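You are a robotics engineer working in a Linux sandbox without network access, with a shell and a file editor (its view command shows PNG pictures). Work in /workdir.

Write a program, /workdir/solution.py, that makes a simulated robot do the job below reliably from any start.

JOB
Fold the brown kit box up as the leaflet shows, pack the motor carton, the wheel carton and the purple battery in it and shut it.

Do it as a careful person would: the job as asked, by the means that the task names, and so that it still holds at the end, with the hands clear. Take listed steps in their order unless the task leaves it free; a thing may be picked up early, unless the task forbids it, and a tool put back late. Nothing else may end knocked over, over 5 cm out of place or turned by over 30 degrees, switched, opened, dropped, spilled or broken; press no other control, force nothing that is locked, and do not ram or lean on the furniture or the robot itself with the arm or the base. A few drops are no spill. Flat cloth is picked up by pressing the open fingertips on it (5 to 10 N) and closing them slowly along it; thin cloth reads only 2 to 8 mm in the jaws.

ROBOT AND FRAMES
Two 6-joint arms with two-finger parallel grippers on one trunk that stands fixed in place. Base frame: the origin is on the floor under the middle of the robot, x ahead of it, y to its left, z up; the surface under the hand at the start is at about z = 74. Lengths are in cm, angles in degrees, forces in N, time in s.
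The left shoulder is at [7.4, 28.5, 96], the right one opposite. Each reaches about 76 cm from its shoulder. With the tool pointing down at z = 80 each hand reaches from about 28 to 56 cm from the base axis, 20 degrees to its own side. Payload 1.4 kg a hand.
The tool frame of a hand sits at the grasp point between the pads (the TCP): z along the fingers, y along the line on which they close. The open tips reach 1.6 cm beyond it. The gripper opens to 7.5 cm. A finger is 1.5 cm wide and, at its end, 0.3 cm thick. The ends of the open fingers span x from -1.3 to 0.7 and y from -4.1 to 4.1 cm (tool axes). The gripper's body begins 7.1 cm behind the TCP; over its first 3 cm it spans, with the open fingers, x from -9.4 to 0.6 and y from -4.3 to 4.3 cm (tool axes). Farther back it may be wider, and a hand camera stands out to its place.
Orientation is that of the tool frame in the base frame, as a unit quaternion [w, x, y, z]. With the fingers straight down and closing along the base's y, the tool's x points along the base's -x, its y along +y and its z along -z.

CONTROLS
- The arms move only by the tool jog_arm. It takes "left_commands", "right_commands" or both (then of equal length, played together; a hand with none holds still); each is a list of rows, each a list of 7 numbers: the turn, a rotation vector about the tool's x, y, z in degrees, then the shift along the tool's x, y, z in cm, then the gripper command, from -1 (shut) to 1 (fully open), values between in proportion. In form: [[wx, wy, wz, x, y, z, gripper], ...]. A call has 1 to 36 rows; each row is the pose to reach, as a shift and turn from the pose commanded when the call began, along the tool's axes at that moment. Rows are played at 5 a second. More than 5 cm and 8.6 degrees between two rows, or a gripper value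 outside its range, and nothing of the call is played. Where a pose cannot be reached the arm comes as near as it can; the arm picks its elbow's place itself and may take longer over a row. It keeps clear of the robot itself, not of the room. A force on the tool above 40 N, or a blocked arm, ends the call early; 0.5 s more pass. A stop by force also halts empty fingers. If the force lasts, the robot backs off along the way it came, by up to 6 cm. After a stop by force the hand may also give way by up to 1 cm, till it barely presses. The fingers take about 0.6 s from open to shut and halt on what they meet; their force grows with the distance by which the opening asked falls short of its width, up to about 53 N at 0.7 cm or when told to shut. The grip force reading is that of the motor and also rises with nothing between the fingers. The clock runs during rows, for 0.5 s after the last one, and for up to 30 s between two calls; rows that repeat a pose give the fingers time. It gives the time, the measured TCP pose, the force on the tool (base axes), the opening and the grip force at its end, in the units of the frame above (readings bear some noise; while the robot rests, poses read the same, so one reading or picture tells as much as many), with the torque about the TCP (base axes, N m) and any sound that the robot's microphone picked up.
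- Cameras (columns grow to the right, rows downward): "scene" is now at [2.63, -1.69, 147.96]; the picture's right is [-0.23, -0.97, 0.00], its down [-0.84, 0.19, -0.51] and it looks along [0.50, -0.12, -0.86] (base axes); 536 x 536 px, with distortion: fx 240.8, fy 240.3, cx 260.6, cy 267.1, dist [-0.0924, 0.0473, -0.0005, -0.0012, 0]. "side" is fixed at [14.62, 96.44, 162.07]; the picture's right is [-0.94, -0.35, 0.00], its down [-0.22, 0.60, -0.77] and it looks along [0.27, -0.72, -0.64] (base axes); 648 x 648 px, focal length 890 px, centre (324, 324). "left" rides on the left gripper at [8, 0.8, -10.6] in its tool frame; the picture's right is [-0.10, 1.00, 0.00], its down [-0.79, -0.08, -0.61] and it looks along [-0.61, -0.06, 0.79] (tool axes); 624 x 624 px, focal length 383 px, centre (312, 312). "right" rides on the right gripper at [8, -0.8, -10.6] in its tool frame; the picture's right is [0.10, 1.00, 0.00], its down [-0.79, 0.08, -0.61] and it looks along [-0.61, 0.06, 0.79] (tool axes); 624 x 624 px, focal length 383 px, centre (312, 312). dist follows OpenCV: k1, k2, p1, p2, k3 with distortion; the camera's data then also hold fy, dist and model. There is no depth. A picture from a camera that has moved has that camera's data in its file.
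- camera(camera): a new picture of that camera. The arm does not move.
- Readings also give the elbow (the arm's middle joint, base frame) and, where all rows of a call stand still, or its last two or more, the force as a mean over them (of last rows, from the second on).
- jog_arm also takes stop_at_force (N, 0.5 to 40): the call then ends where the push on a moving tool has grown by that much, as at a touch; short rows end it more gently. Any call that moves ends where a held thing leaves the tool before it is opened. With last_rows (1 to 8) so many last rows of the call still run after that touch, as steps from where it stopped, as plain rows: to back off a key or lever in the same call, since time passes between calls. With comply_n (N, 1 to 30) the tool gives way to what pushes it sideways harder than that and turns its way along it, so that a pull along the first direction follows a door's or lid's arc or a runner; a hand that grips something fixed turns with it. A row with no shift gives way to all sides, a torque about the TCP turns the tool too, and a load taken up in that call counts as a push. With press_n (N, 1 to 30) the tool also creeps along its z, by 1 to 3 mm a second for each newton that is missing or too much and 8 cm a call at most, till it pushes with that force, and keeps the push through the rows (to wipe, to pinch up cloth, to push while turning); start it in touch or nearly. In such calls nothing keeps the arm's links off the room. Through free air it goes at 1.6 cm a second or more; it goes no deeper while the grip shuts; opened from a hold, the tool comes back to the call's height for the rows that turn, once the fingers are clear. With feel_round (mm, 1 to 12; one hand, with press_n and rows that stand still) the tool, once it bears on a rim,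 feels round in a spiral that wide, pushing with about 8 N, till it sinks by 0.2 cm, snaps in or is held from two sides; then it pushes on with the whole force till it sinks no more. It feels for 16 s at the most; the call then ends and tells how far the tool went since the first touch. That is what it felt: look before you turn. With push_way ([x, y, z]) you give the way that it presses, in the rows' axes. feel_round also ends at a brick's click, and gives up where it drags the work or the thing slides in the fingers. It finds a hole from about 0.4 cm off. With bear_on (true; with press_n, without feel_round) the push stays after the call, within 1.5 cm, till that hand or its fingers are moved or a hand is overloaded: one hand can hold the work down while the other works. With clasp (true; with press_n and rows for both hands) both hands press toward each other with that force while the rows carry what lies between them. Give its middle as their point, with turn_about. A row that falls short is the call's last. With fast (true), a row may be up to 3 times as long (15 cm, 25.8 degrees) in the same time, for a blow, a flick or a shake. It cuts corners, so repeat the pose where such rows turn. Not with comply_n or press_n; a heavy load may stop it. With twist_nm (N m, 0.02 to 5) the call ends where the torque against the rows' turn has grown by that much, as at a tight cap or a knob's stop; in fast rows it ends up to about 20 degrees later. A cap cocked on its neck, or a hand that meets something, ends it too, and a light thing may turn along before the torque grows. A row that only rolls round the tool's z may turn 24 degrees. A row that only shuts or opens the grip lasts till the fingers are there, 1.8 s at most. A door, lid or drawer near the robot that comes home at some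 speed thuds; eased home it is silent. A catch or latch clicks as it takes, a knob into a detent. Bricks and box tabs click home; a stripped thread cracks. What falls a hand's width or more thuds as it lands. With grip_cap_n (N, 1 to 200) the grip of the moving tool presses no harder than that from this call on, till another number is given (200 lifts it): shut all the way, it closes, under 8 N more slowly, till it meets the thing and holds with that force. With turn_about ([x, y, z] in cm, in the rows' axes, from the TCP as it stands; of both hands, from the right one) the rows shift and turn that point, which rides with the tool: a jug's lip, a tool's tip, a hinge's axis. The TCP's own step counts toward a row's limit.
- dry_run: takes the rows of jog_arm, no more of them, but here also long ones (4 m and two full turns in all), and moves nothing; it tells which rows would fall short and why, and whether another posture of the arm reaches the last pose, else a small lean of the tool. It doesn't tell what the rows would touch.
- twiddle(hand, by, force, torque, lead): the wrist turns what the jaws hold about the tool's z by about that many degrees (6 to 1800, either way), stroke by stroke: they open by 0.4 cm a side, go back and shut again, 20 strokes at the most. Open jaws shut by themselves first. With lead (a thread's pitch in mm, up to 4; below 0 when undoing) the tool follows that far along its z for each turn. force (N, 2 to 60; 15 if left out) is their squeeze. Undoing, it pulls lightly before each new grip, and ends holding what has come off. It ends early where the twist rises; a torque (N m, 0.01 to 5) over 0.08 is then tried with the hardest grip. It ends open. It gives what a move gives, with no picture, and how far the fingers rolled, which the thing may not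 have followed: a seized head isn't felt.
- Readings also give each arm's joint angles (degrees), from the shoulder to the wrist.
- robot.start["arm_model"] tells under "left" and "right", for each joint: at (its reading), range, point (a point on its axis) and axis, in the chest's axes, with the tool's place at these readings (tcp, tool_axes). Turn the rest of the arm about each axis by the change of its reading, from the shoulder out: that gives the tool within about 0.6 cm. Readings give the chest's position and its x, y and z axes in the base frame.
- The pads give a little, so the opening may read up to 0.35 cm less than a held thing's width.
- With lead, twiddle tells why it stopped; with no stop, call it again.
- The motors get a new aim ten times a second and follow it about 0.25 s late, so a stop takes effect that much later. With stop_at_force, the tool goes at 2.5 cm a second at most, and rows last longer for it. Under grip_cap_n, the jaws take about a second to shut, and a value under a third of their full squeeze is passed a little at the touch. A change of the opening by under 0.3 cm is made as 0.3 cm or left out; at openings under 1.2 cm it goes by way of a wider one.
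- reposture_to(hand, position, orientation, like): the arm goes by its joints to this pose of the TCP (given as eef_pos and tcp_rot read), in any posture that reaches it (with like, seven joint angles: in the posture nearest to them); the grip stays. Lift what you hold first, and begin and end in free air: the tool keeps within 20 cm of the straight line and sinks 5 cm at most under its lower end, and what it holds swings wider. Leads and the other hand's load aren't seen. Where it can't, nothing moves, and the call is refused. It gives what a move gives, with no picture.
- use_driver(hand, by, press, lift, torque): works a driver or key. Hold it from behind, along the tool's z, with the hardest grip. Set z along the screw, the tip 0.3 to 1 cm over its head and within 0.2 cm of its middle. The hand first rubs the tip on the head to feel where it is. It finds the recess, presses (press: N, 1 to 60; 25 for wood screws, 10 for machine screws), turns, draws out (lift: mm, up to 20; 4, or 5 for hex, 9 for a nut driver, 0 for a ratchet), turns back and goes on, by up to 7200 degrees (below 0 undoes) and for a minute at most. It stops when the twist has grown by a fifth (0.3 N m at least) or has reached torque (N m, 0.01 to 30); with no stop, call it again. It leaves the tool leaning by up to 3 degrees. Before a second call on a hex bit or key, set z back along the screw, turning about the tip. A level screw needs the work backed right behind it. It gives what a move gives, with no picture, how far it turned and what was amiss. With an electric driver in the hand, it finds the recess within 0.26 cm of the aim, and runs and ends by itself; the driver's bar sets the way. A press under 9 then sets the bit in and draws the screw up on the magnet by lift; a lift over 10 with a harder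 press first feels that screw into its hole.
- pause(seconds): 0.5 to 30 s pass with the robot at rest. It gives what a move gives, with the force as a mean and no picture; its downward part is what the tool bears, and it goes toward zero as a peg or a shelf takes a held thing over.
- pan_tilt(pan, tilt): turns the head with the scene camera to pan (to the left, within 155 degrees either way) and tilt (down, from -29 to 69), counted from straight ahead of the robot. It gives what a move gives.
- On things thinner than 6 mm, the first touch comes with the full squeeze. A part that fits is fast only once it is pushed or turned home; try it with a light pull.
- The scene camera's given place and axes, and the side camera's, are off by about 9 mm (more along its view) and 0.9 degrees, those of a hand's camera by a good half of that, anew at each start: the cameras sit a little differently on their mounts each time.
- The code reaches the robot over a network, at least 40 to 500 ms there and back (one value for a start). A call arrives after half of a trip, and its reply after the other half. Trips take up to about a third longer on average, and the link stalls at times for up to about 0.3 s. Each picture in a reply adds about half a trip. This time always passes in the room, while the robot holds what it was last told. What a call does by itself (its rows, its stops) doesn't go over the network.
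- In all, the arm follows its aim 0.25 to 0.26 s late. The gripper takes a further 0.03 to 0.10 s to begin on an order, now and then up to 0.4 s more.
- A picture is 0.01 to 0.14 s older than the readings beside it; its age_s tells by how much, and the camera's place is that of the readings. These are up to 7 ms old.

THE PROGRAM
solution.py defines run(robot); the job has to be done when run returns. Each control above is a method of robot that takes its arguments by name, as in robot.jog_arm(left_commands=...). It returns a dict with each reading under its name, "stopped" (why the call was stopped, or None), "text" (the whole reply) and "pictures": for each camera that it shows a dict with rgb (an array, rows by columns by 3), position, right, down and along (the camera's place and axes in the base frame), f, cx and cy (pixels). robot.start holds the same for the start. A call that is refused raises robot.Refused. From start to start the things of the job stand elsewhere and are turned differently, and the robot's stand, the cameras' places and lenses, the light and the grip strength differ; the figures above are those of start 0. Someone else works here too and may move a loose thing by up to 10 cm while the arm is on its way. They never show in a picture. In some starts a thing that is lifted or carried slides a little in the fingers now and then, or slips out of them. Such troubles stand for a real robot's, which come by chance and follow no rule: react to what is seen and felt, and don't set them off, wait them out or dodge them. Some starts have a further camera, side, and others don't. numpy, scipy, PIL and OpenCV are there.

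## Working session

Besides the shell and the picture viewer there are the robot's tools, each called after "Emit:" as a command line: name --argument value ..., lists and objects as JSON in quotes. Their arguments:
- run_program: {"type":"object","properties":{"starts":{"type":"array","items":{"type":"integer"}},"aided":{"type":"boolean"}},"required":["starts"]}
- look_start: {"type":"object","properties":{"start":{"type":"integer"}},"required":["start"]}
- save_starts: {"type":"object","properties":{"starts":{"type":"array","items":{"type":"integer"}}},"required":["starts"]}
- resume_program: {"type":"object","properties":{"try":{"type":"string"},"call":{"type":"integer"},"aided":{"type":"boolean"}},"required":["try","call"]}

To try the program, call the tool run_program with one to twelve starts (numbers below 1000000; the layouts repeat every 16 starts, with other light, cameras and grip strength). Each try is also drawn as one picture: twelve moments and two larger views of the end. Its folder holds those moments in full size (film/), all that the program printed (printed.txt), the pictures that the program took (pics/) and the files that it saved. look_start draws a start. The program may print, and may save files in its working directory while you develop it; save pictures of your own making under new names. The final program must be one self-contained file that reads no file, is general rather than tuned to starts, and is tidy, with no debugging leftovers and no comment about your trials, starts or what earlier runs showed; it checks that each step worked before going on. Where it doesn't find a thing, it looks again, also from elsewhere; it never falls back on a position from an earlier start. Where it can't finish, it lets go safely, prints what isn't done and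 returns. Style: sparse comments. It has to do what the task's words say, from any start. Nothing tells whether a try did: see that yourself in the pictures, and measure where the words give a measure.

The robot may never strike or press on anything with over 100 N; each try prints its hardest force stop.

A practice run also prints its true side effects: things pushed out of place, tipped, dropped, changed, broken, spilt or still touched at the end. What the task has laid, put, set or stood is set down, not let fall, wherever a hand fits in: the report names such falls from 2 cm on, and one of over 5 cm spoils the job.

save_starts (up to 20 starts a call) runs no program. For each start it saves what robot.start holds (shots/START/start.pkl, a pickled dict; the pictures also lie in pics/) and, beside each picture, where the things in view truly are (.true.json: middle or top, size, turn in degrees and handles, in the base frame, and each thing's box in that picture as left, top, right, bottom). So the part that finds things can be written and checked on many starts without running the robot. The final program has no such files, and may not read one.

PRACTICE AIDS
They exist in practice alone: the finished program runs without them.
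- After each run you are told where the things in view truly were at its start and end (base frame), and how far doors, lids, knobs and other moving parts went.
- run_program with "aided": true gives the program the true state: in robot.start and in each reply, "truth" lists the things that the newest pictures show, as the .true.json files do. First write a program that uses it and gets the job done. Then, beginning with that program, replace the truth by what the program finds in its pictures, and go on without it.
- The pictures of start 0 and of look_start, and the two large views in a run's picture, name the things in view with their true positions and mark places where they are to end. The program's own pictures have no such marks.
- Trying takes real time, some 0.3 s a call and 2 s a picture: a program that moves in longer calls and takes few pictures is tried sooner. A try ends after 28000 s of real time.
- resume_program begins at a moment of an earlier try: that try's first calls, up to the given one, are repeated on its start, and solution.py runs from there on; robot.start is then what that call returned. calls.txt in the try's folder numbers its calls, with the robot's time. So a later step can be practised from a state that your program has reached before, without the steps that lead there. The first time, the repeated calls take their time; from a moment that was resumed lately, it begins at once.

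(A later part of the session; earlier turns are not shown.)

```bash
cd /workdir && cat dev/body.py dev/see.py
```

```text
TABLE = 74.0
OPEN = 7.5
TIP = V(0, 0, 1.6)
SLACK = V(0.26, 1.25, 0.76, 0.71, 0.70, 0.63)  # degrees that friction keeps each joint short of its command
STIFF = V(80, 80, 80, 10, 10, 10)  # N m per radian
BULK = V(2, 3, 4.5, 3.5, 3.7, 4, 5, 3.5)
STAND = V(16, 89.3)  # front and top of the plate that the arms stand on
FLEX = 0.1  # share of a joint's give under load that its reading does not show


class Trouble(Exception):
    pass


class Aim:
    """A true pose of the tool, given by the place p of its point `at`, with the opening and the force to exert there."""
    def __init__(s, p, R, gap=0.0, F=(0, 0, 0), at=TIP):
        s.p, s.R, s.gap, s.F, s.at = np.array(p, float), R, gap, np.array(F, float), np.array(at, float)

    @property
    def tcp(s):
        return s.p - s.R @ s.at

    def but(s, **changes):
        return Aim(**{**vars(s), **changes})

    def on(s, at):
        return s.but(p=s.tcp + s.R @ at, at=at)

    def shifted(s, *d):
        return s.but(p=s.p + np.ravel(d))

    def eased(s, shift=0.0):
        return s.but(p=s.p + shift, F=np.zeros(3))

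    def about(s, point, axis, degrees):
        turn = rot(axis, degrees)
        return s.but(p=point + turn @ (s.p - point), R=turn @ s.R)

    def towards(s, other, t):
        mix = lambda a, b: a + (b - a) * t
        return Aim(mix(s.p, other.p), s.R @ turned(rotvec(s.R.T @ other.R) * t), mix(s.gap, other.gap), mix(s.F, other.F), mix(s.at, other.at))


class Arm:
    """One arm, with the measured errors of its joints and of its camera's mount."""
    def __init__(s, name, reading):
        s.name = name
        s.offset, s.mount, s.blind, s.table = np.zeros(6), np.zeros(6), False, None
        s.slack, s.sag, s.lags = SLACK.copy(), np.zeros(6), []
        s.read(reading)
        s.rest()

    def read(s, reading):
        s.q = ik(s.name, np.array(reading[s.name + '_eef_pos'], float), quat_R(reading[s.name + '_tcp_rot']))
        s.gap = reading[s.name + '_finger_gap']

    def rest(s):
        s.sent, s.way, s.unsure = s.q, np.zeros(6), True
        s.aim = Aim(*fk(s.name, s.q + s.offset), s.gap, at=np.zeros(3)).on(TIP)

    def strain(s):
        """Degrees by which the load keeps each joint from its command."""
        return s.sent + s.sag - s.q - s.way * s.slack

    def pose(s):
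        return fk(s.name, s.q + s.offset - FLEX * s.strain())

    def place(s, at=None):
        p, R = s.pose()
        return p + R @ (s.aim.at if at is None else at)

    def joints(s, aim):
        q = ik(s.name, aim.tcp, aim.R)
        return None if q is None else q - s.offset

    def room(s, aim):
        """Degrees left to the nearest joint limit."""
        q = s.joints(aim)
        return -99.0 if q is None else min((q - LIMITS[:, 0]).min(), (LIMITS[:, 1] - q).min())

    def margin(s, aim):
        """The room in the joints, or less if camera or wrist come near the robot's own stand or the leaflet."""
        room = s.room(aim)
        if room < 1:
            return room - 50
        balls = s.bulk(aim)
        gaps = np.linalg.norm(np.maximum(balls[:, ::2] - STAND, 0), axis=1)
        if s.table:
            gaps = np.minimum(gaps, s.table.before_leaflet(balls))
        return min(room, 4 * (gaps - BULK).min())

    def free(s, aim, room=6):
        return s.margin(aim) > room

    def bulk(s, aim):
        """The middles of balls with the radii BULK that stand for fingers, camera, gripper, wrist and forearm."""
        p, axes, (_, elbow, bend, wrist, R) = fk(s.name, s.joints(aim), True)
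        hand = p + np.array([(-1.5, 0, -3), (8, 0, -11), (-4.4, 0, -9), (-4.4, 0, -13)]) @ axes.T
        return np.vstack([hand, wrist, wrist + 5.5 * R[:, 2], bend, 0.7 * bend + 0.3 * elbow])

    def reachable(s, aim, room=4):
        """The aim, with the fingers tipped outward, upright or inward as far as the arm needs it."""
        axes = np.cross(aim.p - (6, 30 * SIDE[s.name], 0), Z), np.cross(Z, aim.R[:, 2]) + 1e-6, Y
        best = -50, aim
        for tip, axis in itertools.product(range(25), axes):
            tipped = aim.but(R=rot(axis, tip) @ aim.R)
            margin = s.margin(tipped)
            if margin > room:
                return tipped
            if margin - tip / 8 > best[0]:
                best = margin - tip / 8, tipped
        return best[1]

    def levers(s, q, at):
        J = jacobian(s.name, q + s.offset)
        return 0.573 * J[:3].T + np.cross(J[3:].T, fk(s.name, q + s.offset)[1] @ at / 100)

    def commands(s, aims):
        """Joint commands that reach the aims against friction and press with their force."""
        before, way, out = s.joints(s.aim), s.way, []
        for aim in (s.reachable(a, 1.5) for a in aims):
            if s.room(aim) < 1.0:
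                raise Trouble(f'the {s.name} hand cannot reach {aim.p.round(1)}')
            q = s.joints(aim)
            way, before = np.clip(way + (q - before) / 0.15, -1, 1), q
            push = np.degrees(s.levers(q, aim.at) @ aim.F / STIFF) * (1 + FLEX) if aim.F.any() else 0
            out.append((np.clip(q + way * s.slack - s.sag + push, LIMITS[:, 0] + 0.3, LIMITS[:, 1] - 0.3), way, aim))
        return out

    def learn(s):
        """Refits friction and sag from where the arm has come to rest in free air."""
        s.lags.append((s.way, s.q - s.sent + s.way * SLACK))
        way, lag = map(np.array, zip(*s.lags[-30:]))
        for j in range(6):
            A = np.c_[-way[:, j], np.ones(len(way))] * (abs(way[:, j, None]) > 0.9)
            more, s.sag[j] = np.linalg.solve(A.T @ A + np.diag([0.7, 1.5]), A.T @ lag[:, j])
            s.slack[j] = SLACK[j] + more

    def force(s):
        """The force exerted at the aim's point, from the joints' springs less their friction."""
        torque = STIFF * np.radians(s.strain())
        w = 1 / (STIFF * np.radians(s.slack))
        return np.linalg.lstsq(s.levers(s.q, s.aim.at) * w[:, None], torque * w, rcond=None)[0]

    def camera(s, q, eye, offset=None, mount=None):
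        p, R = fk(s.name, q + (s.offset if offset is None else offset))
        mount = s.mount if mount is None else mount
        return p + R @ (eye[0] + mount[:3]), R @ turned(mount[3:]) @ eye[1]


class Body:
    def __init__(s, robot):
        s.robot, s.head = robot, None
        s.arm = {h: Arm(h, robot.start) for h in HANDS}

    def use(s, table):
        for arm in s.arm.values():
            arm.table = table
        return table

    def call(s, control, **arguments):
        try:
            reply = getattr(s.robot, control)(**arguments)
        except s.robot.Refused as why:
            raise Trouble(f'{control} was refused: {why}')
        for arm in s.arm.values():
            if arm.name + '_eef_pos' in reply:
                arm.read(reply)
        return reply

    def settle(s, hand, aim):
        """Goes to the aim through free air, and so learns the commanded pose anew."""
        arm = s.arm[hand]
        before, arm.sent = arm.q, arm.joints(aim)
        p, R = fk(hand, arm.sent)
        s.call('reposture_to', hand=hand, position=p.tolist(), orientation=R_quat(R))
        arm.way, arm.unsure = np.clip((arm.sent - before) / SLACK, -1, 1), False
        arm.aim = Aim(*arm.pose(), arm.aim.gap, at=np.zeros(3)).on(TIP)

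    def recover(s, hands=HANDS):
        """Draws the hands back from whatever they touch."""
        hands = [h for h in hands if s.arm[h].unsure or s.arm[h].aim.p[2] < TABLE + 19.5]
        rows = {h + '_commands': [[0, 0, 0, 0, 0, -back, min(s.arm[h].gap + 1.5, OPEN) / 3.75 - 1] for back in (0, 0, 2, 4, 6)] for h in hands}
        if rows:
            s.call('jog_arm', **rows, grip_cap_n=200)
        for h in hands:
            arm = s.arm[h]
            arm.rest()
            s.settle(h, arm.reachable(arm.aim.shifted(0, 2 * SIDE[h], 5)))

    def go(s, step=2.0, turn=4.5, rows=1, hold=0, by_joints=False, **options):
        """Moves the named hands together through an aim or a list of aims each."""
        goals = {h: options.pop(h) for h in HANDS if h in options}
        goals = {h: [s.arm[h].aim, *map(s.arm[h].reachable, g if isinstance(g, list) else [g])] for h, g in goals.items()}
        paths = {h: [] for h in goals}
        for k in range(max(map(len, goals.values())) - 1):
            legs = {h: (g[min(k, len(g) - 1)], g[min(k + 1, len(g) - 1)]) for h, g in goals.items()}
            n = max(max(np.linalg.norm(b.tcp - a.tcp) / step, np.linalg.norm(rotvec(a.R.T @ b.R)) / turn,
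                        np.linalg.norm(b.F - a.F) / 2.5, rows) for a, b in legs.values())
            for h, (a, b) in legs.items():
                shares = np.linspace(0, 1, math.ceil(n) + 1)[1:]
                if by_joints:
                    q0, q1 = ik(h, a.tcp, a.R), ik(h, b.tcp, b.R)
                    if q1 is None:
                        raise Trouble(f'the {h} hand cannot reach {b.p.round(1)}')
                    paths[h] += [Aim(*fk(h, q0 + (q1 - q0) * t), b.gap, at=np.zeros(3)).on(b.at) for t in shares]
                else:
                    paths[h] += [a.towards(b, t) for t in shares]
        return s.play({h: p + p[-1:] * hold for h, p in paths.items()}, **options)

    def play(s, paths, carrying=False, **options):
        """Plays the aims row by row. Card sliding between the fingers ends a call, but only counts as a loss when carrying."""
        hands = list(paths)
        now, plan = [(s.arm[h].sent,) for h in hands], []
        for k, row in enumerate(zip(*[s.arm[h].commands(paths[h]) for h in hands])):
            poses = [(fk(h, a[0]), fk(h, b[0])) for h, a, b in zip(hands, now, row)]
            n = math.ceil(max(max(np.linalg.norm(a[0] - b[0]) / 4.6, np.linalg.norm(rotvec(a[1].T @ b[1])) / 8.0, 1) for a, b in poses))
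            plan += [(k, [(a[0] + (b[0] - a[0]) * (i + 1) / n, *b[1:]) for a, b in zip(now, row)]) for i in range(n)]
            now = row
        size = math.ceil(len(plan) / math.ceil(len(plan) / 36))
        for first in range(0, len(plan), size):
            numbers, part = zip(*plan[first:first + size])
            commands = {}
            for k, h in enumerate(hands):
                p0, R0 = fk(h, s.arm[h].sent)
                rows = [(*fk(h, row[k][0]), row[k][2].gap) for row in part]
                commands[h + '_commands'] = [[*rotvec(R0.T @ R).tolist(), *(R0.T @ (p - p0)).tolist(), float(np.clip(gap / 3.75 - 1, -1, 1))]
                                             for p, R, gap in rows]
            reply = s.call('jog_arm', **commands, **options)
            for h, last in zip(hands, part[-1]):
                s.arm[h].sent, s.arm[h].way, s.arm[h].aim = last
            if reply['stopped'] or 'out of reach' in reply['text']:
                paths = {h: paths.get(h, [arm.aim] * len(paths[hands[0]])) for h, arm in s.arm.items()}
                for arm in s.arm.values():
                    arm.rest()
                row = re.search(r'row (\d+)', reply['stopped'] or '')
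                if carrying or not row or 'left the tool' not in reply['stopped']:
                    raise Trouble(reply['stopped'] or 'a move fell short')
                done = numbers[min(int(row.group(1)), len(part)) - 1]
                return s.play({h: p[done + 1:] or p[-1:] for h, p in paths.items()}, **options)
        return reply

    def swing(s, **goals):
        s.go(step=3.0, turn=5.5, hold=2, by_joints=True, **goals)
        for h in goals:
            arm = s.arm[h]
            if arm.unsure or abs(arm.strain()).max() > 2:
                s.settle(h, arm.aim)
            else:
                arm.learn()

    def view(s, camera):
        view = cardish(View(s.call('camera', camera=camera)['pictures'][camera]))
        view.arm = s.arm.get(camera)
        if view.arm:
            view.q = view.arm.q
            p, R = fk(camera, view.q)
            view.eye = R.T @ (view.p - p), R.T @ view.R
            view.p, view.R = view.arm.camera(view.q, view.eye)
            view.free *= ~np.array(view.arm.blind)
        elif s.head:
            view.p, view.R = s.head
        return view

class View:
    """A picture with its camera; R holds the camera's right, down and along as columns."""
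    def __init__(s, pic):
        s.rgb = pic['rgb']
        s.p, s.R = np.array(pic['position'], float), np.array([pic['right'], pic['down'], pic['along']], float).T
        s.K = np.array([[pic['f'], 0, pic['cx']], [0, pic.get('fy', pic['f']), pic['cy']], [0, 0, 1]], float)
        if 'dist' in pic:
            s.rgb = cv2.undistort(s.rgb, s.K, np.array(pic['dist'], float))
        c = cv2.GaussianBlur(s.rgb.astype(np.float32), (0, 0), 0.6)
        s.grey = np.log(c[..., :2].mean(2) + 10)
        s.free = np.ones(s.grey.shape, np.uint8)

    def project(s, P, pose=None):
        p, R = pose or (s.p, s.R)
        q = (P - p) @ R
        return q[..., :2] / np.maximum(q[..., 2:], 1e-3) * s.K.diagonal()[:2] + s.K[:2, 2]

    def ground(s, uv, z):
        d = np.concatenate([(uv - s.K[:2, 2]) / s.K.diagonal()[:2], np.ones_like(uv[..., :1])], -1) @ s.R.T
        return s.p + d * (z - s.p[2]) / d[..., 2:]

    def sample(s, image, uv):
        flat = uv.reshape(len(uv), -1, 2).astype(np.float32)
        return cv2.remap(image, flat, None, cv2.INTER_LINEAR, borderMode=cv2.BORDER_CONSTANT).reshape(uv.shape[:-1])


def placed(angles):
    F = frames(angles)
    R = np.array([F[n][0] for n in NAMES])[SITE_PANEL]
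    t = np.array([F[n][1] for n in NAMES])[SITE_PANEL]
    return F, R, np.einsum('nij,nj->ni', R, SITE_AT) + t


class Edges:
    """How well the picture shows each piece of edge, at offsets across its expected place."""
    def __init__(s, view, pose, angles, reach, which=None):
        eye = pose[0]
        F, R, P = placed(angles)
        half, up = np.einsum('nij,nj->ni', R, SITE_HALF), R[:, :, 2]
        out = np.cross(half, up)
        out /= np.linalg.norm(out, axis=1, keepdims=True)
        look = eye - P
        face = np.sign((look * up).sum(1))
        crease = SITE_CHILD >= 0
        bend = np.array([angles.get(n, 0.0) for n in NAMES])[SITE_CHILD] * crease
        shows = ~crease & ((look * out).sum(1) > 0)
        s.lift = np.where(shows, 0, face * CARD / 2)[:, None] * up
        s.lift -= (crease * face * CARD / 2 * np.tan(np.radians(np.clip(bend, 0, 100)) / 2))[:, None] * out
        P = P + s.lift
        uv = view.project(P, pose)
        along = (view.project(P + half, pose) - view.project(P - half, pose)) / 2
        length = np.linalg.norm(along, axis=1)
        normal = along[:, ::-1] * [-1, 1] / (length[:, None] + 1e-6)
        across = lambda d: abs(((view.project(P + d, pose) - uv) * normal).sum(1))
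        width = np.where(crease, across(0.3 * out), shows * across(CARD / 2 * up))
        ok = (((P - eye) @ pose[1][:, 2]) > 4) & (length > 1.5) & (view.sample(view.free, uv) > 0)
        ok &= ~crease | (abs((look * up).sum(1)) > 0.15 * np.linalg.norm(look, axis=1))
        if which is not None:
            ok &= which
        ok[ok] = ~hidden(F, eye, P[ok])
        s.view, s.ids = view, np.flatnonzero(ok)
        s.uv, s.normal, s.lift = uv[ok], normal[ok], s.lift[ok]
        s.offsets = np.arange(-reach, reach + 0.1, 0.5)
        if not ok.any():
            s.odds = np.zeros((0, len(s.offsets)))
            return
        pad = 16
        steps = np.arange(-reach - pad / 2, reach + pad / 2 + 0.1, 0.5)
        grid = (s.uv[:, None, None] + steps[:, None, None] * s.normal[:, None, None]
                + np.linspace(-0.85, 0.85, 9)[:, None] * along[ok][:, None, None])
        grey, seen = view.sample(view.grey, grid).mean(2), view.sample(view.free, grid).min(2) > 0
        rows, mid = np.arange(len(grey))[:, None], np.arange(len(s.offsets)) + pad
        at = lambda k: grey[rows, mid + k]
        flank = np.clip(np.round(2 * width[ok] + 3), 4, pad).astype(int)[:, None]
        core = np.clip(np.round(width[ok]), 1, 4).astype(int)[:, None]
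        line = np.minimum(at(flank), at(-flank)) - (at(core) + at(0) + at(-core)) / 3
        step = abs(at(2) + at(3) - at(-2) - at(-3) - 0.3 * (at(8) - at(-8))) / 2
        flat = (crease & (bend < 20))[ok, None]
        sure = (shows & (width > 0.6))[ok, None]
        strength = np.where(flat, line / 0.018, np.where(sure, np.maximum(line / 0.05, np.minimum(step / 0.04, 0.8)),
                                                         np.maximum(line / 0.05, step / 0.025)))
        strength = np.maximum(strength, 0)
        odds = 0.05 + strength ** 2 / (1 + strength ** 2) * (1 + 0.15 * np.minimum(strength, 6))
        valid = seen[rows, mid] & seen[rows, mid + flank] & seen[rows, mid - flank]
        s.odds = np.where(valid, odds, 0.2)

    def shift(s, pose, P):
        return ((s.view.project(P[s.ids] + s.lift, pose) - s.uv) * s.normal).sum(1)

    def match(s, shift, sigma):
        """The likely offset of each piece near the given one, and its weight."""
        near = np.exp(-0.5 * ((s.offsets - shift[:, None]) / sigma) ** 2)
        w = near * s.odds ** 2
        total = w.sum(1) + 1e-9
        level = total / (near.sum(1) + 1e-9)
        return (w * s.offsets).sum(1) / total, level / (level + 0.1)

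    def score(s, shift):
        k = np.clip(np.round((shift - s.offsets[0]) * 2), 0, len(s.offsets) - 1).astype(int)
        return np.log(s.odds[np.arange(len(k)), k] / 0.2)


def refine(views, state, x0, spread, sigmas=(6, 4, 3, 2, 1.5, 1), which=None):
    """Fits x to the edges in the views; state(x) gives each camera's pose in the box's frame, and the angles."""
    x = np.array(x0, float)
    for sigma in sigmas:
        poses, angles = state(x)
        edges = [Edges(v, p, angles, np.ceil(3 * sigma + 2), which) for v, p in zip(views, poses)]

        def shifts(x):
            poses, angles = state(x)
            P = placed(angles)[2]
            return [e.shift(p, P) for e, p in zip(edges, poses)]
        zero = np.concatenate(shifts(x))
        J = np.array([np.concatenate(shifts(x + 0.01 * d)) - zero for d in np.eye(len(x))]).T / 0.01
        cuts, dx = np.cumsum([len(e.ids) for e in edges])[:-1], np.zeros(len(x))
        for _ in range(8):
            now = np.split(J @ dx, cuts)
            aim, w = map(np.concatenate, zip(*[e.match(d, sigma) for e, d in zip(edges, now)]))
            w = w / (1.0 + 0.3 * sigma ** 2)
            info = J.T @ (J * w[:, None])
            new = np.linalg.solve(info + np.diag(spread ** -2.0), J.T @ (w * aim) + (x0 - x) / spread ** 2)
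            dx += 1.5 * (new - dx)
        x += dx
    scores = [e.score(d) for e, d in zip(edges, np.split(J @ dx, cuts))]
    return x, info, edges, scores


def cardish(view):
    """Leaves out of the view what is not coloured like card or wood."""
    c = cv2.GaussianBlur(view.rgb.astype(np.float32), (0, 0), 1.5)
    warm = (c[..., 0] - c[..., 2]) / (c[..., 0] + 8)
    other = cv2.morphologyEx((warm < 0.3).astype(np.uint8), cv2.MORPH_OPEN, np.ones((7, 7)))
    view.free = 1 - cv2.dilate(other, np.ones((7, 7)))
    return view


def search(view, middle, reach, yaws, scale, count=4):
    """The likeliest places (x, y, yaw) of the flat blank within reach of middle."""
    n = cv2.getOptimalDFTSize(int(2 * (reach + 36) * scale))
    axis = (np.arange(n) - n // 2) / scale
    P = np.stack([*np.meshgrid(middle[0] + axis, middle[1] + axis), np.full((n, n), middle[2] + CARD)], -1)
    uv = view.project(P)
    seen = cv2.erode(view.sample(view.free, uv) * ((P - view.p) @ view.R[:, 2] > 3), np.ones((5, 5)))
    g = cv2.GaussianBlur(view.sample(cv2.GaussianBlur(view.grey, (0, 0), 0.1 + scale / 4), uv), (0, 0), 0.3 * scale)
    xx, yy, xy = (cv2.Sobel(g, -1, *d, ksize=3) for d in ((2, 0), (0, 2), (1, 1)))
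    lines = (xx - yy + 2j * xy) * (xx + yy > 0) * seen
    lines /= abs(lines) + 4 * np.median(abs(lines[lines != 0])) if lines.any() else 1
    spectrum = fft2(lines.astype(np.complex64))
    at = np.concatenate([SITE_AT + t * SITE_HALF for t in (-0.75, -0.25, 0.25, 0.75)]) @ [1, 1j, 0]
    way = np.tile(SITE_HALF @ [1, 1j, 0], 4)
    near = abs(axis) <= reach
    found = []
    for yaw in yaws:
        turn = np.exp(1j * np.radians(yaw))
        q, pattern = at * turn * scale, np.zeros((n, n), np.complex64)
        np.add.at(pattern, (np.round(q.imag).astype(int), np.round(q.real).astype(int)), -(way * turn) ** 2 / abs(way))
        fit = ifft2(spectrum * fft2(pattern).conj()).real[near][:, near]
        i, j = np.unravel_index(fit.argmax(), fit.shape)
        found.append((fit[i, j], middle[0] + axis[near][j], middle[1] + axis[near][i], yaw))
    best = []
    for _, *x in sorted(found, reverse=True):
        if all((abs(np.subtract(x, b)) > (2, 2, 3)).any() for b in best):
            best.append(np.array(x))
    return best[:count]
```

```bash
cd /workdir && cat dev/job.py
```

```text
OTHER = {'left': 'right', 'right': 'left'}
WORKER = {'left': 'right', 'right': 'left'}  # the hand that folds each side wall
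P = {}  #DEV
SLIP = 1.15  # the fingertips travel that much farther than the card they drag
LOCKED = {'front wall': 89.5, 'wall top': 84.2, 'inner wall': 95.5, 'left side': 91, 'right side': 91, 'left front ear': 89.6, 'right front ear': 89.6}
sin, cos = lambda a: math.sin(math.radians(a)), lambda a: math.cos(math.radians(a))


class Crease:
    """A crease in the box's frame at a place along it, with the way out along the flat panel and the way it folds."""
    def __init__(s, box, name, along, length):
        parent, hinge, _ = PANELS[name]
        R, t = frames(box.angles)[parent]
        n = V(*hinge[2:], 0)
        s.o = R @ (V(hinge[0], hinge[1], CARD / 2) + abs(np.cross(n, Z)) * along) + t
        s.n, s.up, s.length, s.name = R @ n, R @ Z, length, name
        s.t = np.cross(s.n, s.up)

    def way(s, angle):
        return s.n * cos(angle) + s.up * sin(angle)

    def at(s, angle, radius=None):
        """A point on the outer face of the panel, folded that far."""
        return s.o + s.way(angle) * (radius or s.length) - s.way(angle + 90) * CARD / 2


def leaning(hand, degrees, out=0):
    """The fingers lean away from the other hand and close across the box."""
    return tool(V(math.tan(math.radians(out)), -SIDE[hand] * math.tan(math.radians(degrees)), -1), SIDE[hand] * Y)


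def overlook(box, hand, x=-7):
    """A place above the box from which the hand's camera looks along it."""
    height = max(TABLE + 20, box.top() + 7) if hand == 'left' else TABLE + 20
    return Aim((box.place[0] + x, box.place[1] + 17 * SIDE[hand] + 2, height), tool(V(0.1, 0, -1), V(x / 50, SIDE[hand], 0)), OPEN)


def home(body, box, hands, x=-7):
    low = {h: body.arm[h].aim.eased() for h in hands if body.arm[h].aim.p[2] < TABLE + 9}
    if low:
        body.go(**{h: aim.shifted(0, 3 * SIDE[h], TABLE + 10 - aim.p[2]) for h, aim in low.items()})
    body.swing(**{h: overlook(box, h, x) for h in hands})


def drag(body, box, table, goal):
    """Slides the blank under a fingertip of each hand, a limited way towards the goal."""
    middle = lambda place: V(*Box(*place).at(0, 7.4, 0)[:2], place[2])
    here, way = middle(box.place), middle(goal) - middle(box.place)
    way[2] = (way[2] + 180) % 360 - 180
    way[2] = np.clip(way[2], -36, 36)
    span = np.abs(np.array([(12, 20), (8, 26.5)]) @ [abs(cos(here[2] + way[2])), abs(sin(here[2] + way[2]))]).max()
    if span > 21:
        way[0] = np.clip(table.things[abs(table.things[:, 1] - here[1]) < 14, 0].min(initial=80) - 30, table.edge + 8, 42) - here[0]
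    way[:2] *= min(1, 12 / max(np.linalg.norm(way[:2]), 1))
    stages = [Box(*(m[:2] - rot(Z, m[2])[:2, 1] * 7.4), m[2]) for m in (here + way * t for t in np.linspace(0, SLIP, 5))]
    spots = [(u, v) for u in (-4, 0, 4) for v in (-6, 0, 6, 12, 18, 24)]
    spots += [(u, v) for u in (-11.5, 11.5) for v in (-4, 4) if abs(box.place[2]) > 45]
    choices = {}
    for h in HANDS:
        R = tool(V(0.15, -0.3 * SIDE[h], -1), -X)
        tracks = [[Aim(b.at(*spot, CARD), R) for b in stages] for spot in spots]
        choices[h] = [t for t in tracks if all(a.p[0] > table.edge + 2 and body.arm[h].free(body.arm[h].reachable(a, 7)) for a in t[::2])]
    merit = lambda pair: min(24, *(a.p[1] - b.p[1] for a, b in zip(*pair))) + 0.2 * min(20, *(body.arm[h].room(a) for h, t in zip(HANDS, pair) for a in t[::4]))
    pair = max(itertools.product(*choices.values()), key=merit, default=None)
    if pair is None:
        raise Trouble('the blank is out of reach')
    paths = {}
    for h, track in zip(HANDS, pair):
        a, b = track[0], track[-1]
        pull = 7 * (0.5 * (b.p - a.p) / max(np.linalg.norm(b.p - a.p), 1) - Z)
        paths[h] = [a.shifted(7 * Z), a, a.but(F=-7 * Z), *(t.but(F=pull) for t in track), b.but(F=pull), b.but(F=-7 * Z), b, b.shifted(4 * Z)]
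    body.swing(**{h: p[0] for h, p in paths.items()})
    body.go(**{h: p[1:-2] for h, p in paths.items()}, step=1)
    box.move(*(box.place + (stages[-1].place - box.place) / SLIP))
    state(body, box, 'dragged', *HANDS)  #DEV
    body.go(**{h: p[-2:] for h, p in paths.items()}, step=1)


def holder(box, hand, u, v, lean=40, turn=0, gap=4.0):
    """The aim that sets a hand on the card and presses it down lightly."""
    return box.aim((u, v, CARD), rot(Z, turn) @ leaning(hand, lean), gap, -9 * Z, V(0.6, 0, 1.6))


def push(body, hand, aims, hold, press=18, **options):
    """One hand goes through the aims while the other holds the card down against it; both end with a light load."""
    held = [hold.but(F=-press * Z - a.F * (0.6, 0.6, 0)) for a in aims[:-1]]
    body.go(**{hand: aims, OTHER[hand]: held + [hold]}, **options)


def land(body, hand, aims, hold):
    """Brings one hand down through the aims and sets the other on the card."""
    body.swing(**{hand: aims[0].eased(5 * Z), OTHER[hand]: hold.eased(5 * Z)})
    body.go(**{hand: aims, OTHER[hand]: [hold.eased(), hold]}, step=1.2)


def leave(body, rise=6):
    body.go(**{h: [a.aim.eased(), a.aim.eased(rise * Z)] for h, a in body.arm.items()}, step=1.5)


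def start_far_side(body, box, along=2.9):
    """Starts the far wall's crease by pushing on the edge of its back ear: bent up, the ear is a lever."""
    c, gap = Crease(box, 'right side', 8.33, 4.55), 5.0
    R = rot(c.t, -8) @ leaning('left', 32)
    pad = V(0.6, np.sign(R[:, 1] @ c.n) * gap / 2, 1.6)

    def aim(wall, ear, inward, across, below=0.0):
        edge = c.at(wall) + along * (Y * cos(ear) + c.way(wall + 90) * sin(ear))
        return box.aim(edge - below * Z, R, gap, c.way(wall + 90) * across - c.way(wall) * inward, pad)
    hold = holder(box, 'right', -6.5, 7.3 + along, 35, -40)
    out = box.R @ c.n
    beside = aim(0, 0, 0, -2).shifted(0.6 * out)
    engage = [aim(0, 0, 4, -4)] + [aim(0, 0, 8, -5)] * 3 + [aim(0, 0, 8, -1)]
    land(body, 'left', [beside.eased(Z), beside], hold)
    state(body, box, 'landed', 'left')  #DEV
    if box.angles['right back ear'] < 12:
        push(body, 'left', engage + [aim(3, 7, 7, 1), aim(8, 24, 6, 2), aim(10, 50, 5, 2), aim(10, 50, 0, 0).shifted(Z)], hold, step=0.7)
        state(body, box, 'ear', 'left')  #DEV
        body.go(left=[aim(10, 50, 0, 0).shifted(2 * out + Z), beside.eased(Z + 0.3 * out), beside], step=1.2)
        state(body, box, 'again', 'left')  #DEV
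    sweep = [aim(wall, ear, 9.5, 2.2, 0.5) for wall, ear in ((6, 20), (12, 32), (20, 42), (30, 45), (45, 45), (45, 45))]
    push(body, 'left', engage + sweep + [aim(35, 45, 0, 0).shifted(out)], hold, step=0.6)
    state(body, box, 'start', 'left')  #DEV
    body.go(left=aim(25, 45, 0, 0).shifted(2.5 * out))
    leave(body)
    box.angles.update({'right side': 16, 'right back ear': 18})


def raise_side(body, box, side):
    """Sweeps a started side wall up with a pad against its edge, far enough to be gripped."""
    hand, name = WORKER[side], side + ' side'
    s = SIDE[hand]
    c = Crease(box, name, 2.5 * s, 4.8)
    first = box.angles[name]
    depth = min(c.at(first)[2], 1.3)

    def aim(a):
        gap = np.interp(a, (20, 45, 70), (6, 3.2, 2.4))
        R = rot(c.t, -4 if s > 0 else -12) @ leaning(hand, 32, np.interp(a, (20, 60), (8, 16)) if s > 0 else 0)
        slope = min(np.interp(a - first, (0, 12), (-25 if first < 16 else -5, 14)), 90 - a)
        force = c.way(180 - slope) * np.interp(a, (25, 50, 90, 110), (8, 6.5, 6.5, 7.5))
        return box.aim(c.at(a) - Z * np.interp(a, (40, 90), (depth, 1.3)), R, gap, force, V(0.6, np.sign(R[:, 1] @ c.n) * gap / 2, 1.6))
    hold = holder(box, OTHER[hand], -5 * s, -2.2 * s, 38, -25 if s > 0 else -5)
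    beside = aim(first).eased(0.7 * box.R @ c.n)
    land(body, hand, [beside.shifted(Z), beside], hold)
    angles = np.r_[first, first, np.arange(first, 45, 4), np.arange(50, 111, 10), 110, 110]
    push(body, hand, [aim(a) for a in angles] + [aim(95).eased()], hold, step=0.9)
    state(body, box, 'sweep', hand)  #DEV
    body.go(**{hand: [aim(a).eased() for a in (80, 65, 50)]})
    leave(body)
    box.angles[name] = 50


def wall_grip(box, side, angle, v=7.9, lean=22, tilt=0.0, hand='left'):
    """A hand shut on a side wall, with the floor tilted up about the near crease."""
    wall, near = Crease(box, side + ' side', v, 4.8), Crease(box, 'left side', v, 4.8)
    foot = near.o + rot(wall.t, tilt) @ (wall.o - near.o)
    return box.aim(foot + wall.way(angle) * 2.3, rot(wall.t, angle - 90) @ leaning(hand, lean), 0, -2 * Z, V(0.6, 0, 1.6))


def take_wall(body, box, side, angle, hand='left', **where):
    """The jaws come down astride a leaning wall and draw it upright; only under a force limit do they follow it that far."""
    grip, now = wall_grip(box, side, angle, hand=hand, **where), box.angles[side + ' side']
    out, low = 4.8 * cos(now), max(4.8 * sin(now) - 2.5, 0.6)
    around = grip.eased(box.R @ V(-SIDE[side] * (out / 2 - 2.3 * cos(angle) - 0.1), 0, low - 2.3)).but(gap=abs(out) + 3.5)
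    body.swing(**{hand: around.shifted(7 * Z)})
    body.go(**{hand: around}, step=1)
    body.go(**{hand: around.but(gap=abs(out) + 1)}, rows=2)
    body.go(**{hand: grip}, hold=3, grip_cap_n=50)
    body.go(**{hand: grip}, grip_cap_n=200)
    state(body, box, 'pinched', hand)  #DEV
    if not pinching(body, hand):
        raise Trouble(f'the {side} side was missed')
    return grip


def bend_side(body, box, side):
    """Bends a side wall far over with the wrist, so that it springs back to upright."""
    hand = WORKER[side]
    where = dict(hand=hand, v=2.5 * SIDE[hand], lean=10 if hand == 'left' else 42)
    upright = take_wall(body, box, side, 88, **where)
    over = [wall_grip(box, side, a, **where).but(F=-4 * Z) for a in range(94, 151, 4)]
    over = [upright, *itertools.takewhile(lambda aim: body.arm[hand].free(aim, 3), over)]
    body.go(**{hand: over}, hold=8)
    state(body, box, f'over {86 + 4 * len(over)}', hand)  #DEV
    body.go(**{hand: over[::-1]})
    let_go(body, hand, 3.5)
    box.angles[side + ' side'] = 80


def let_go(body, hand, gap=3.0):
    aim = body.arm[hand].aim.eased()
    body.go(**{hand: [aim, aim.but(gap=gap), aim.but(gap=gap), aim.but(gap=gap).shifted(-6 * aim.R[:, 2])]}, rows=2)


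def pinching(body, hand):
    return 0.1 < body.arm[hand].gap < 0.5


def start_near_side(body, box, tilt=70):
    """Holds the near wall on the table and swings the rest of the blank up about its crease."""
    hold = box.aim((-10.9, -3, CARD), leaning('right', 20, 12), 0, -15 * Z, V(0.6, 0, 1.6))
    take_wall(body, box, 'right', 90)
    body.swing(right=hold.eased(5 * Z))
    body.go(right=[hold.eased(), hold.but(F=-9 * Z)], step=1.2)
    swing = [wall_grip(box, 'right', 90 + t / 3, tilt=t).eased() for t in np.linspace(0, tilt, 8)]
    body.go(left=swing, right=hold, hold=4)
    state(body, box, 'tilted', *HANDS)  #DEV
    body.go(left=swing[:2:-1], right=hold)
    body.go(right=[hold.eased(), hold.eased(V(-2, -3, 5))], step=1.2)
    body.go(left=swing[2::-1])
    state(body, box, 'down', *HANDS)  #DEV
    let_go(body, 'left')
    box.angles['left side'] = 28


def swing_ear(body, box, name, top=168):
    """Swings an ear in over the floor with a shut hand, well past square so that it stays there."""
    hand = 'right' if 'front' in name else 'left'
    first = box.angles[name]
    c = Crease(box, name, 0, 4.2)
    c.o = c.o + c.t * (2.0 - c.o[2]) / c.t[2]
    R = leaning(hand, 31)

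    def aim(a, push=1.5, clear=0.0):
        towards = c.way(a + 90)
        reach = max((R @ V(x, y, 0)) @ towards for x in (0.6, -1.6) for y in (0.6, -0.6))
        return box.aim(c.at(a) - towards * (reach + clear), R, 0, towards * push, V(0, 0, 1.6))
    beside = aim(first, 0, 2.0)
    body.swing(**{hand: beside.shifted(7 * Z)})
    body.go(**{hand: beside}, step=1.2)
    body.go(**{hand: [aim(a) for a in np.r_[np.arange(first, top, 12), top, top, top]]}, step=1.2)
    state(body, box, 'ear', hand)  #DEV
    body.go(**{hand: [aim(a, 0) for a in np.linspace(top, 75, 5)] + [aim(75, 0).shifted(7 * Z)]}, step=1.5)
    box.angles[name] = 90


def fold_front_ear(body, box, side):
    take_wall(body, box, side, 82, v=5.5, lean=32)
    swing_ear(body, box.folded({side + ' side': 82}), side + ' front ear')
    body.go(left=wall_grip(box, side, 94, v=5.5, lean=32), hold=2)
    let_go(body, 'left')
    box.angles.update({side + ' side': 88, side + ' front ear': 90})


def start_front(body, box, tilt=38):
    """Holds the front wall on the table and swings the rest of the box up about its crease."""
    hold = box.aim((2, -12.0, CARD), leaning('right', 36, 6), 0, -13 * Z, V(0.6, 0, 1.6))
    grip = take_wall(body, box, 'right', 90, v=5.5, lean=36)
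    body.swing(right=hold.eased(8 * Z))
    body.go(right=[hold.eased(), hold.but(F=-9 * Z)], step=1.2)
    swing = [grip.eased().about(box.at(0, -8.65, 0), box.R @ X, t) for t in np.linspace(0, tilt, 6)]
    body.go(left=swing, right=hold, hold=3)
    state(body, box, 'tilted', *HANDS)  #DEV
    body.go(left=swing[:2:-1], right=hold)
    body.go(right=[hold.eased(), hold.eased(V(0, -5, 8))], step=1.2)
    body.go(left=swing[2::-1] + [grip])
    state(body, box, 'down', *HANDS)  #DEV
    let_go(body, 'left')
    box.angles['front wall'] = 18


def on_flap(box, wall, top, inner, radius, force=0.0, slope=None, room=None, lean=20):
    """The right hand's inner fingertip on the inner wall; with room, the outer one stands that far from the front wall."""
    c = Crease(box.folded({'front wall': wall, 'wall top': top}), 'inner wall', 0, 4.45)
    front, total = Crease(box, 'front wall', 0, 4.8), wall + top + inner
    R = rot(X, lean) @ tool(V(0.04, 0, -1), -X)
    across = R[:, 1] * np.sign(R[1, 1])
    facing = inner + max(80 - total, 0)
    tip = c.at(inner) - (4.45 - radius) * c.way(facing)
    normal = front.way(wall + 90)
    gap = 0.0 if room is None else np.clip(((tip - front.at(wall)) @ normal + room) / (across @ normal), 0, OPEN)
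    along = c.way(facing + 90) if slope is None else Y * cos(slope) + Z * sin(slope)
    return box.aim(tip, R, gap, along * force, V(-0.2, np.sign(R[1, 1]) * (gap / 2 + 0.3 * (total < 160)), 1.6))


def roll_front(body, box):
    """Pushes the front wall upright, rolls the inner wall over the ears, and squeezes the two till the tabs click."""
    wall, top, inner = (box.angles[n] for n in ('front wall', 'wall top', 'inner wall'))
    hold = holder(box, 'left', 0, 3, 38, 0)
    beside = on_flap(box, wall, top, inner, 2.7).shifted(-2 * box.R @ Y)
    land(body, 'right', [beside.eased(2 * Z), beside], hold)
    up = [on_flap(box, a, top + 3, inner + 3, 2.3, 3, room=np.interp(a, (35, 85), (0, 5)) if a > 35 else None) for a in np.arange(wall, 86, 10)]
    over = [on_flap(box, 91, a, 8, 2.2, 4.5, -a * 1.05, 4.6 - a / 25) for a in (10, 25, 40, 55) if a > top]
    down = [on_flap(box, 91, *row) for row in (
        (70, 9, 2.3, 5.5, -72, 1.8), (85, 10, 2.4, 6.5, -80, 0.9), (92, 22, 2.6, 7, -80, 0.3), (94, 32, 2.8, 7, -75, 0.1, 15),
        (96, 42, 3.3, 6, -70, 0, 8), (96, 52, 4.2, 5, -70, 0, 3))]
    push(body, 'right', up + over + down + down[-1:] * 2, hold, step=0.6)
    shut = box.aim((0, -8.3, 0.5), tool(V(0.04, 0, -1), -X), 0, V(0, 0, -2), V(-0.2, 0, 1.6))
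    body.go(right=shut.shifted(0.9 * box.R @ Y).but(gap=2.8, F=-4 * Z), rows=3, hold=2)
    state(body, box, 'low', 'right')  #DEV
    body.go(right=shut, rows=4, hold=3)
    state(body, box, 'shut', 'right')  #DEV
    body.go(right=shut.but(F=-14 * Z), hold=4, grip_cap_n=6)
    state(body, box, 'seat', 'right')  #DEV
    body.go(right=[shut.eased(), shut.eased().but(gap=OPEN), shut.eased(11 * Z).but(gap=OPEN)], rows=3, grip_cap_n=200)
    leave(body)
    box.angles.update(LOCKED)


def box_grip(box):
    return box.aim((1, -8.3, 1.2), tool(V(0.36, 0, -1), -X), 0, -3 * Z, V(-0.2, 0, 1.6))


def holding(body, box):
    arm = body.arm['right']
    return 0.55 < arm.gap < 1.35 and np.linalg.norm(arm.place(TIP) - box_grip(box).p) < 3.5


def take_box(body, box):
    """The right hand shuts on the doubled front wall, to hold the box and to move it."""
    grip = box_grip(box)
    body.swing(right=grip.eased(7 * Z).but(gap=4))
    body.go(right=grip.eased().but(gap=4), step=1.2)
    body.go(right=grip, hold=4, grip_cap_n=200)
    state(body, box, 'taken', 'right')  #DEV
    if not holding(body, box):
        raise Trouble('the front wall was missed')


def release_box(body, box):
    slide(body, box, *box.place)
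    let_go(body, 'right', 4)


def fold_back_ear(body, box, side):
    swing_ear(body, box, side + ' back ear')


def flap_grip(box, angles, slant=38):
    """The left hand shut on the lid's flap, from its free edge."""
    box = box.folded(angles)
    c = Crease(box, 'lid flap', 0, 3.95)
    way = c.way(box.angles['lid flap'])
    return box.aim(c.o + 1.3 * way, tool(X * sin(slant) - way * cos(slant), -X), 0, (0, 0, 0), V(-0.2, 0, 1.6))


def slope(box):
    return box.angles['back wall'] + box.angles['lid']


def take_flap(body, box):
    """Tips the box forward as far as it takes to get the lid off the table, and shuts the left hand on the flap."""
    slide(body, box, *box.place, max(33 - slope(box), 0))
    first = flap_grip(box, {'back wall': box.angles['back wall'] - box.tilt / 12})
    body.swing(left=first.shifted(-5 * first.R[:, 2] + 6 * Z).but(gap=OPEN))
    body.go(left=[first.shifted(-5 * first.R[:, 2]).but(gap=OPEN), first.but(gap=OPEN)], step=1.2)
    body.go(left=first, rows=5, hold=3)
    state(body, box, 'pinched', *HANDS)  #DEV
    if not pinching(body, 'left'):
        raise Trouble('the flap was missed')


def lead_flap(body, box, path, **options):
    """Both hands go through rows of tilt, back wall, lid and flap angles and a pull."""
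    boxes = [box.moved(*box.place, row[0]) for row in path]
    pulls = [flap_grip(b, dict(zip(('back wall', 'lid', 'lid flap'), row[1:4]))).but(F=b.R @ V(0, -1, 3) * row[4]) for b, row in zip(boxes, path)]
    body.go(left=pulls, right=[box_grip(b) for b in boxes], **options)
    box.move(*box.place, path[-1][0])


def raise_back(body, box):
    take_flap(body, box)
    rows = (0.6, 16, 9, 0, 0), (0.25, 30, 18, 0, 0), (0, 42, 26, 0, 0), (0, 58, 30, -5, 0.5), (0, 78, 34, -14, 1)
    lead_flap(body, box, [(box.tilt * share, *row) for share, *row in rows], hold=2)
    state(body, box, 'up', *HANDS)  #DEV
    lead_flap(body, box, [(0, 56, 28, 0, 0), (0, 38, 10, 0, 0)])
    let_go(body, 'left', 5)
    box.angles.update({'back wall': 38, 'lid': 5, 'lid flap': 0})


def fold_flap(body, box, top=152):
    """Folds the flap far over, with the lid lowered as the wrist needs it."""
    take_flap(body, box)
    first, last = V(box.tilt, *(box.angles[n] for n in ('back wall', 'lid', 'lid flap'))), V(0, 5, 3, top)
    path = [first + (last - first) * V(*[np.interp(t, (0.2, 0.85), (0, 1))] * 3, t) for t in np.linspace(0, 1, 11)]
    lead_flap(body, box, [(*row, 0) for row in path], hold=6)
    state(body, box, 'flap', *HANDS)  #DEV
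    lead_flap(body, box, [(0, 5, 3, a, 0) for a in np.linspace(top, 90, 4)])
    let_go(body, 'left', 4)
    box.angles.update({'back wall': 6, 'lid': 2, 'lid flap': 70})


def slide(body, box, *goal):
    """Moves the box that the right hand holds over the table; the goal may include a tilt."""
    here, there = V(*box.place, box.tilt), V(*goal, 0)[:4]
    body.go(right=[box_grip(box.moved(*(here + (there - here) * t))) for t in np.linspace(0, 1, 6)[1:]], hold=2)
    box.move(*there)


def wing_grip(box, side, angle, slant=18):
    """The left hand shut on a wing of the lid, from its upper end."""
    c, up = Crease(box, side + ' lid wing', 25.8, 3.95), frames(box.angles)['lid'][0] @ Y
    return box.aim(c.o + 2.3 * c.way(angle), tool(-up * cos(slant) - c.way(angle) * sin(slant), -c.way(angle)), 0, (0, 0, 0), V(0.6, 0, 1.6))


def wing_pose(body, box, table):
    """The place and tilt of the box at which the left wrist can roll both wings, with the lid clear of the robot's stand."""
    arm, best = body.arm['left'], None
    for x, y, yaw in itertools.product(range(36, 46, 2), range(6, 17, 2), (40, 46, 52)):
        there = box.moved(x, y, yaw, max(58 - slope(box), 0))
        if table.gap(there.place, (-11, -13), (11, 10)) > 0 and there.at(0, -8.8, 0)[0] > table.edge + 9:
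            grips = [wing_grip(there, side, a) for side in HANDS for a in (35, 90, 150)]
            grips += [grip.shifted(-5 * grip.R[:, 2]) for grip in grips[::3]]
            merit = min(arm.room(grip) - 20 * (not arm.free(grip)) for grip in grips)
            if best is None or merit > best[0]:
                best = merit, x, y, yaw, there.tilt
    if best is None:
        raise Trouble('there is no room to turn the box')
    print('wing pose', best)  #DEV
    return V(*best[1:])


def fold_wing(body, box, side, top=156):
    """Shuts the left hand on a wing and rolls the wrist."""
    arm, name = body.arm['left'], side + ' lid wing'
    for first in np.arange(box.angles[name], 70, 5):
        around = wing_grip(box, side, box.angles[name]).but(R=wing_grip(box, side, first).R, gap=5)
        if arm.free(wing_grip(box, side, first)) and arm.free(around.shifted(-5 * around.R[:, 2])):
            break
    body.swing(left=around.shifted(-5 * around.R[:, 2]))
    body.go(left=around, step=1.2)
    body.go(left=wing_grip(box, side, first), rows=5, hold=3)
    state(body, box, f'pinched {first:.0f}', 'left')  #DEV
    if not pinching(body, 'left'):
        raise Trouble(f'the {name} was missed')
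    body.go(left=[wing_grip(box, side, a) for a in np.linspace(first, top, 12)], hold=3)
    state(body, box, 'wing', 'left')  #DEV
    body.go(left=[wing_grip(box, side, a) for a in np.linspace(top, 92, 5)])
    let_go(body, 'left', 4)
    box.angles[name] = 82


def press_wing(body, box, side):
    """One fingertip pins the lid to the table, and the shutting jaws draw the other over the wing and press it flat."""
    inward = X * SIDE[side]

    def aim(gap, down=0.0, share=0.0):
        lean = np.interp(gap, (1.8, 3.5), (14, 23))
        R = tool(-inward * sin(lean) - Z * cos(lean), Y)
        lid, place = frames({n: box.angles[n] * share for n in ('back wall', 'lid')})['lid']
        return box.aim(lid @ (V(0, 22.5, CARD) - 3.6 * inward) + place, R, gap, -down * Z, V(0, np.sign(R[:, 1] @ inward) * gap / 2, 1.6))
    body.swing(left=aim(OPEN, 0, 1).shifted(8 * Z))
    body.go(left=[aim(OPEN, 0, share) for share in (1, 0.5, 0)] + [aim(OPEN, 10)], step=1.2, hold=1)
    over = [aim(gap, np.interp(gap, (1.5, 6), (23, 14))) for gap in np.arange(7, 1.7, -0.4)]
    body.go(left=over + over[-1:] * 5 + [aim(1.8, 12)])
    state(body, box, 'pressed', 'left')  #DEV
    body.go(left=[aim(gap, 10) for gap in (3, 4, 5, 6, OPEN)] + [aim(OPEN), aim(OPEN).shifted(9 * Z)])
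    box.angles.update({side + ' lid wing': 96, 'back wall': 1, 'lid': 1})


def on_lid(box, back, lid, radius, force=0.0, ahead=0.0):
    """The left hand's shut fingertips on the outside of the lid."""
    c = Crease(box.folded({'back wall': back}), 'lid', 0, radius)
    lean = np.interp(box.tilt + back + lid, (50, 100, 180), (58, 48, 25)) + box.tilt
    R = rot(X, -lean) @ tool(V(0.5, 0, -1), -X)
    return box.aim(c.at(lid) - 0.3 * c.way(lid + 90), R, 0, force * c.way(lid + 90) - ahead * Y, V(-0.2, 0, 1.6))


def behind_lid(body, box):
    behind = on_lid(box, box.angles['back wall'] - 10, box.angles['lid'], 14)
    away = rot(Z, box.place[2]) @ Y
    body.swing(left=behind.shifted(7 * away + 12 * Z))
    body.go(left=[behind.shifted(7 * away + 2 * Z), behind])


def leave_lid(body, box):
    aim, away = body.arm['left'].aim.eased(), rot(Z, box.place[2]) @ Y
    body.go(left=[aim.shifted(7 * away + 2 * Z), aim.shifted(7 * away + 12 * Z)])


def lift_lid(body, box):
    """Tips the box to get a finger under the lid, and pushes back wall and lid up with it."""
    tilt = max(35 - slope(box), 0)
    slide(body, box, *box.place, tilt)
    behind_lid(body, box)
    rows = (tilt * 0.7, 10, 5, 14, 0.5), (tilt * 0.35, 24, 12, 14, 1), (0, 38, 18, 14, 1), (0, 62, 24, 12, 1.5), (0, 78, 25, 11, 2), (0, 90, 26, 10, 2)
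    body.go(left=[on_lid(box.moved(*box.place, t), *row) for t, *row in rows], right=[box_grip(box.moved(*box.place, row[0])) for row in rows], hold=2)
    box.move(*box.place)
    state(body, box, 'up', *HANDS)  #DEV
    body.go(left=[on_lid(box, *row) for row in ((78, 20, 10), (56, 12, 12), (30, 4, 14))])
    leave_lid(body, box)
    box.angles.update({'back wall': 38, 'lid': 6})


def shoehorn(box, lean=35, gap=2.1):
    """The right hand astride the front wall: the outer finger is a stop for the box, the back of the inner one leads the flap in."""
    R = rot(X, lean) @ tool(V(0.3, 0, -1), -X)
    return box.aim((1, -8.9, 4.2), R, gap, Y, V(-0.2, -np.sign(R[1, 1]) * gap / 2, 1.6))


def shut_lid(body, box):
    """Pushes the lid over from behind, by short moves so as to notice a jam."""
    back, lid, left = box.angles['back wall'], box.angles['lid'], body.arm['left']
    horn = shoehorn(box)
    body.swing(right=horn.eased(box.R @ V(0, -3, 6)))
    body.go(right=[horn.eased(box.R @ V(0, -1, 0.5)), horn.eased()], step=1)
    behind_lid(body, box)
    up = [on_lid(box, *row) for row in ((back + 8, lid + 6, 13.5, 1), (62, 24, 12, 1.5), (78, 26, 9, 2.5), (90, 28, 6.5, 3.5)) if row[0] > back]
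    body.go(left=up, right=horn, step=1.2, hold=2)
    for angles, slack in (((35, 42, 48), 0.7), ((56, 62), 1.3), ((69, 75), 1.9)):
        body.go(left=[on_lid(box, 90, a, 6.5, 4, 1.5) for a in angles], step=0.7, hold=2)
        state(body, box, 'down', *HANDS)  #DEV
        if left.place()[2] - left.aim.p[2] > slack:
            body.go(left=[on_lid(box, *row) for row in ((90, 28, 6.5), (70, 20, 9), (45, 10, 13))])
            leave_lid(body, box)
            box.angles.update({'back wall': 42, 'lid': 14})
            return
    body.go(right=horn.eased(-2.2 * horn.R[:, 2]), rows=3)
    body.go(left=on_lid(box, 90, 90, 6.5, 10, 1.5), hold=3)
    state(body, box, 'pressed', *HANDS)  #DEV
    body.go(left=[on_lid(box, 90, 90, 6.5), on_lid(box, 90, 90, 6.5).shifted(10 * Z)], right=horn.eased(-8 * horn.R[:, 2]), step=1)
    box.angles.update({'back wall': 88, 'lid': 92, 'lid flap': 87})
```

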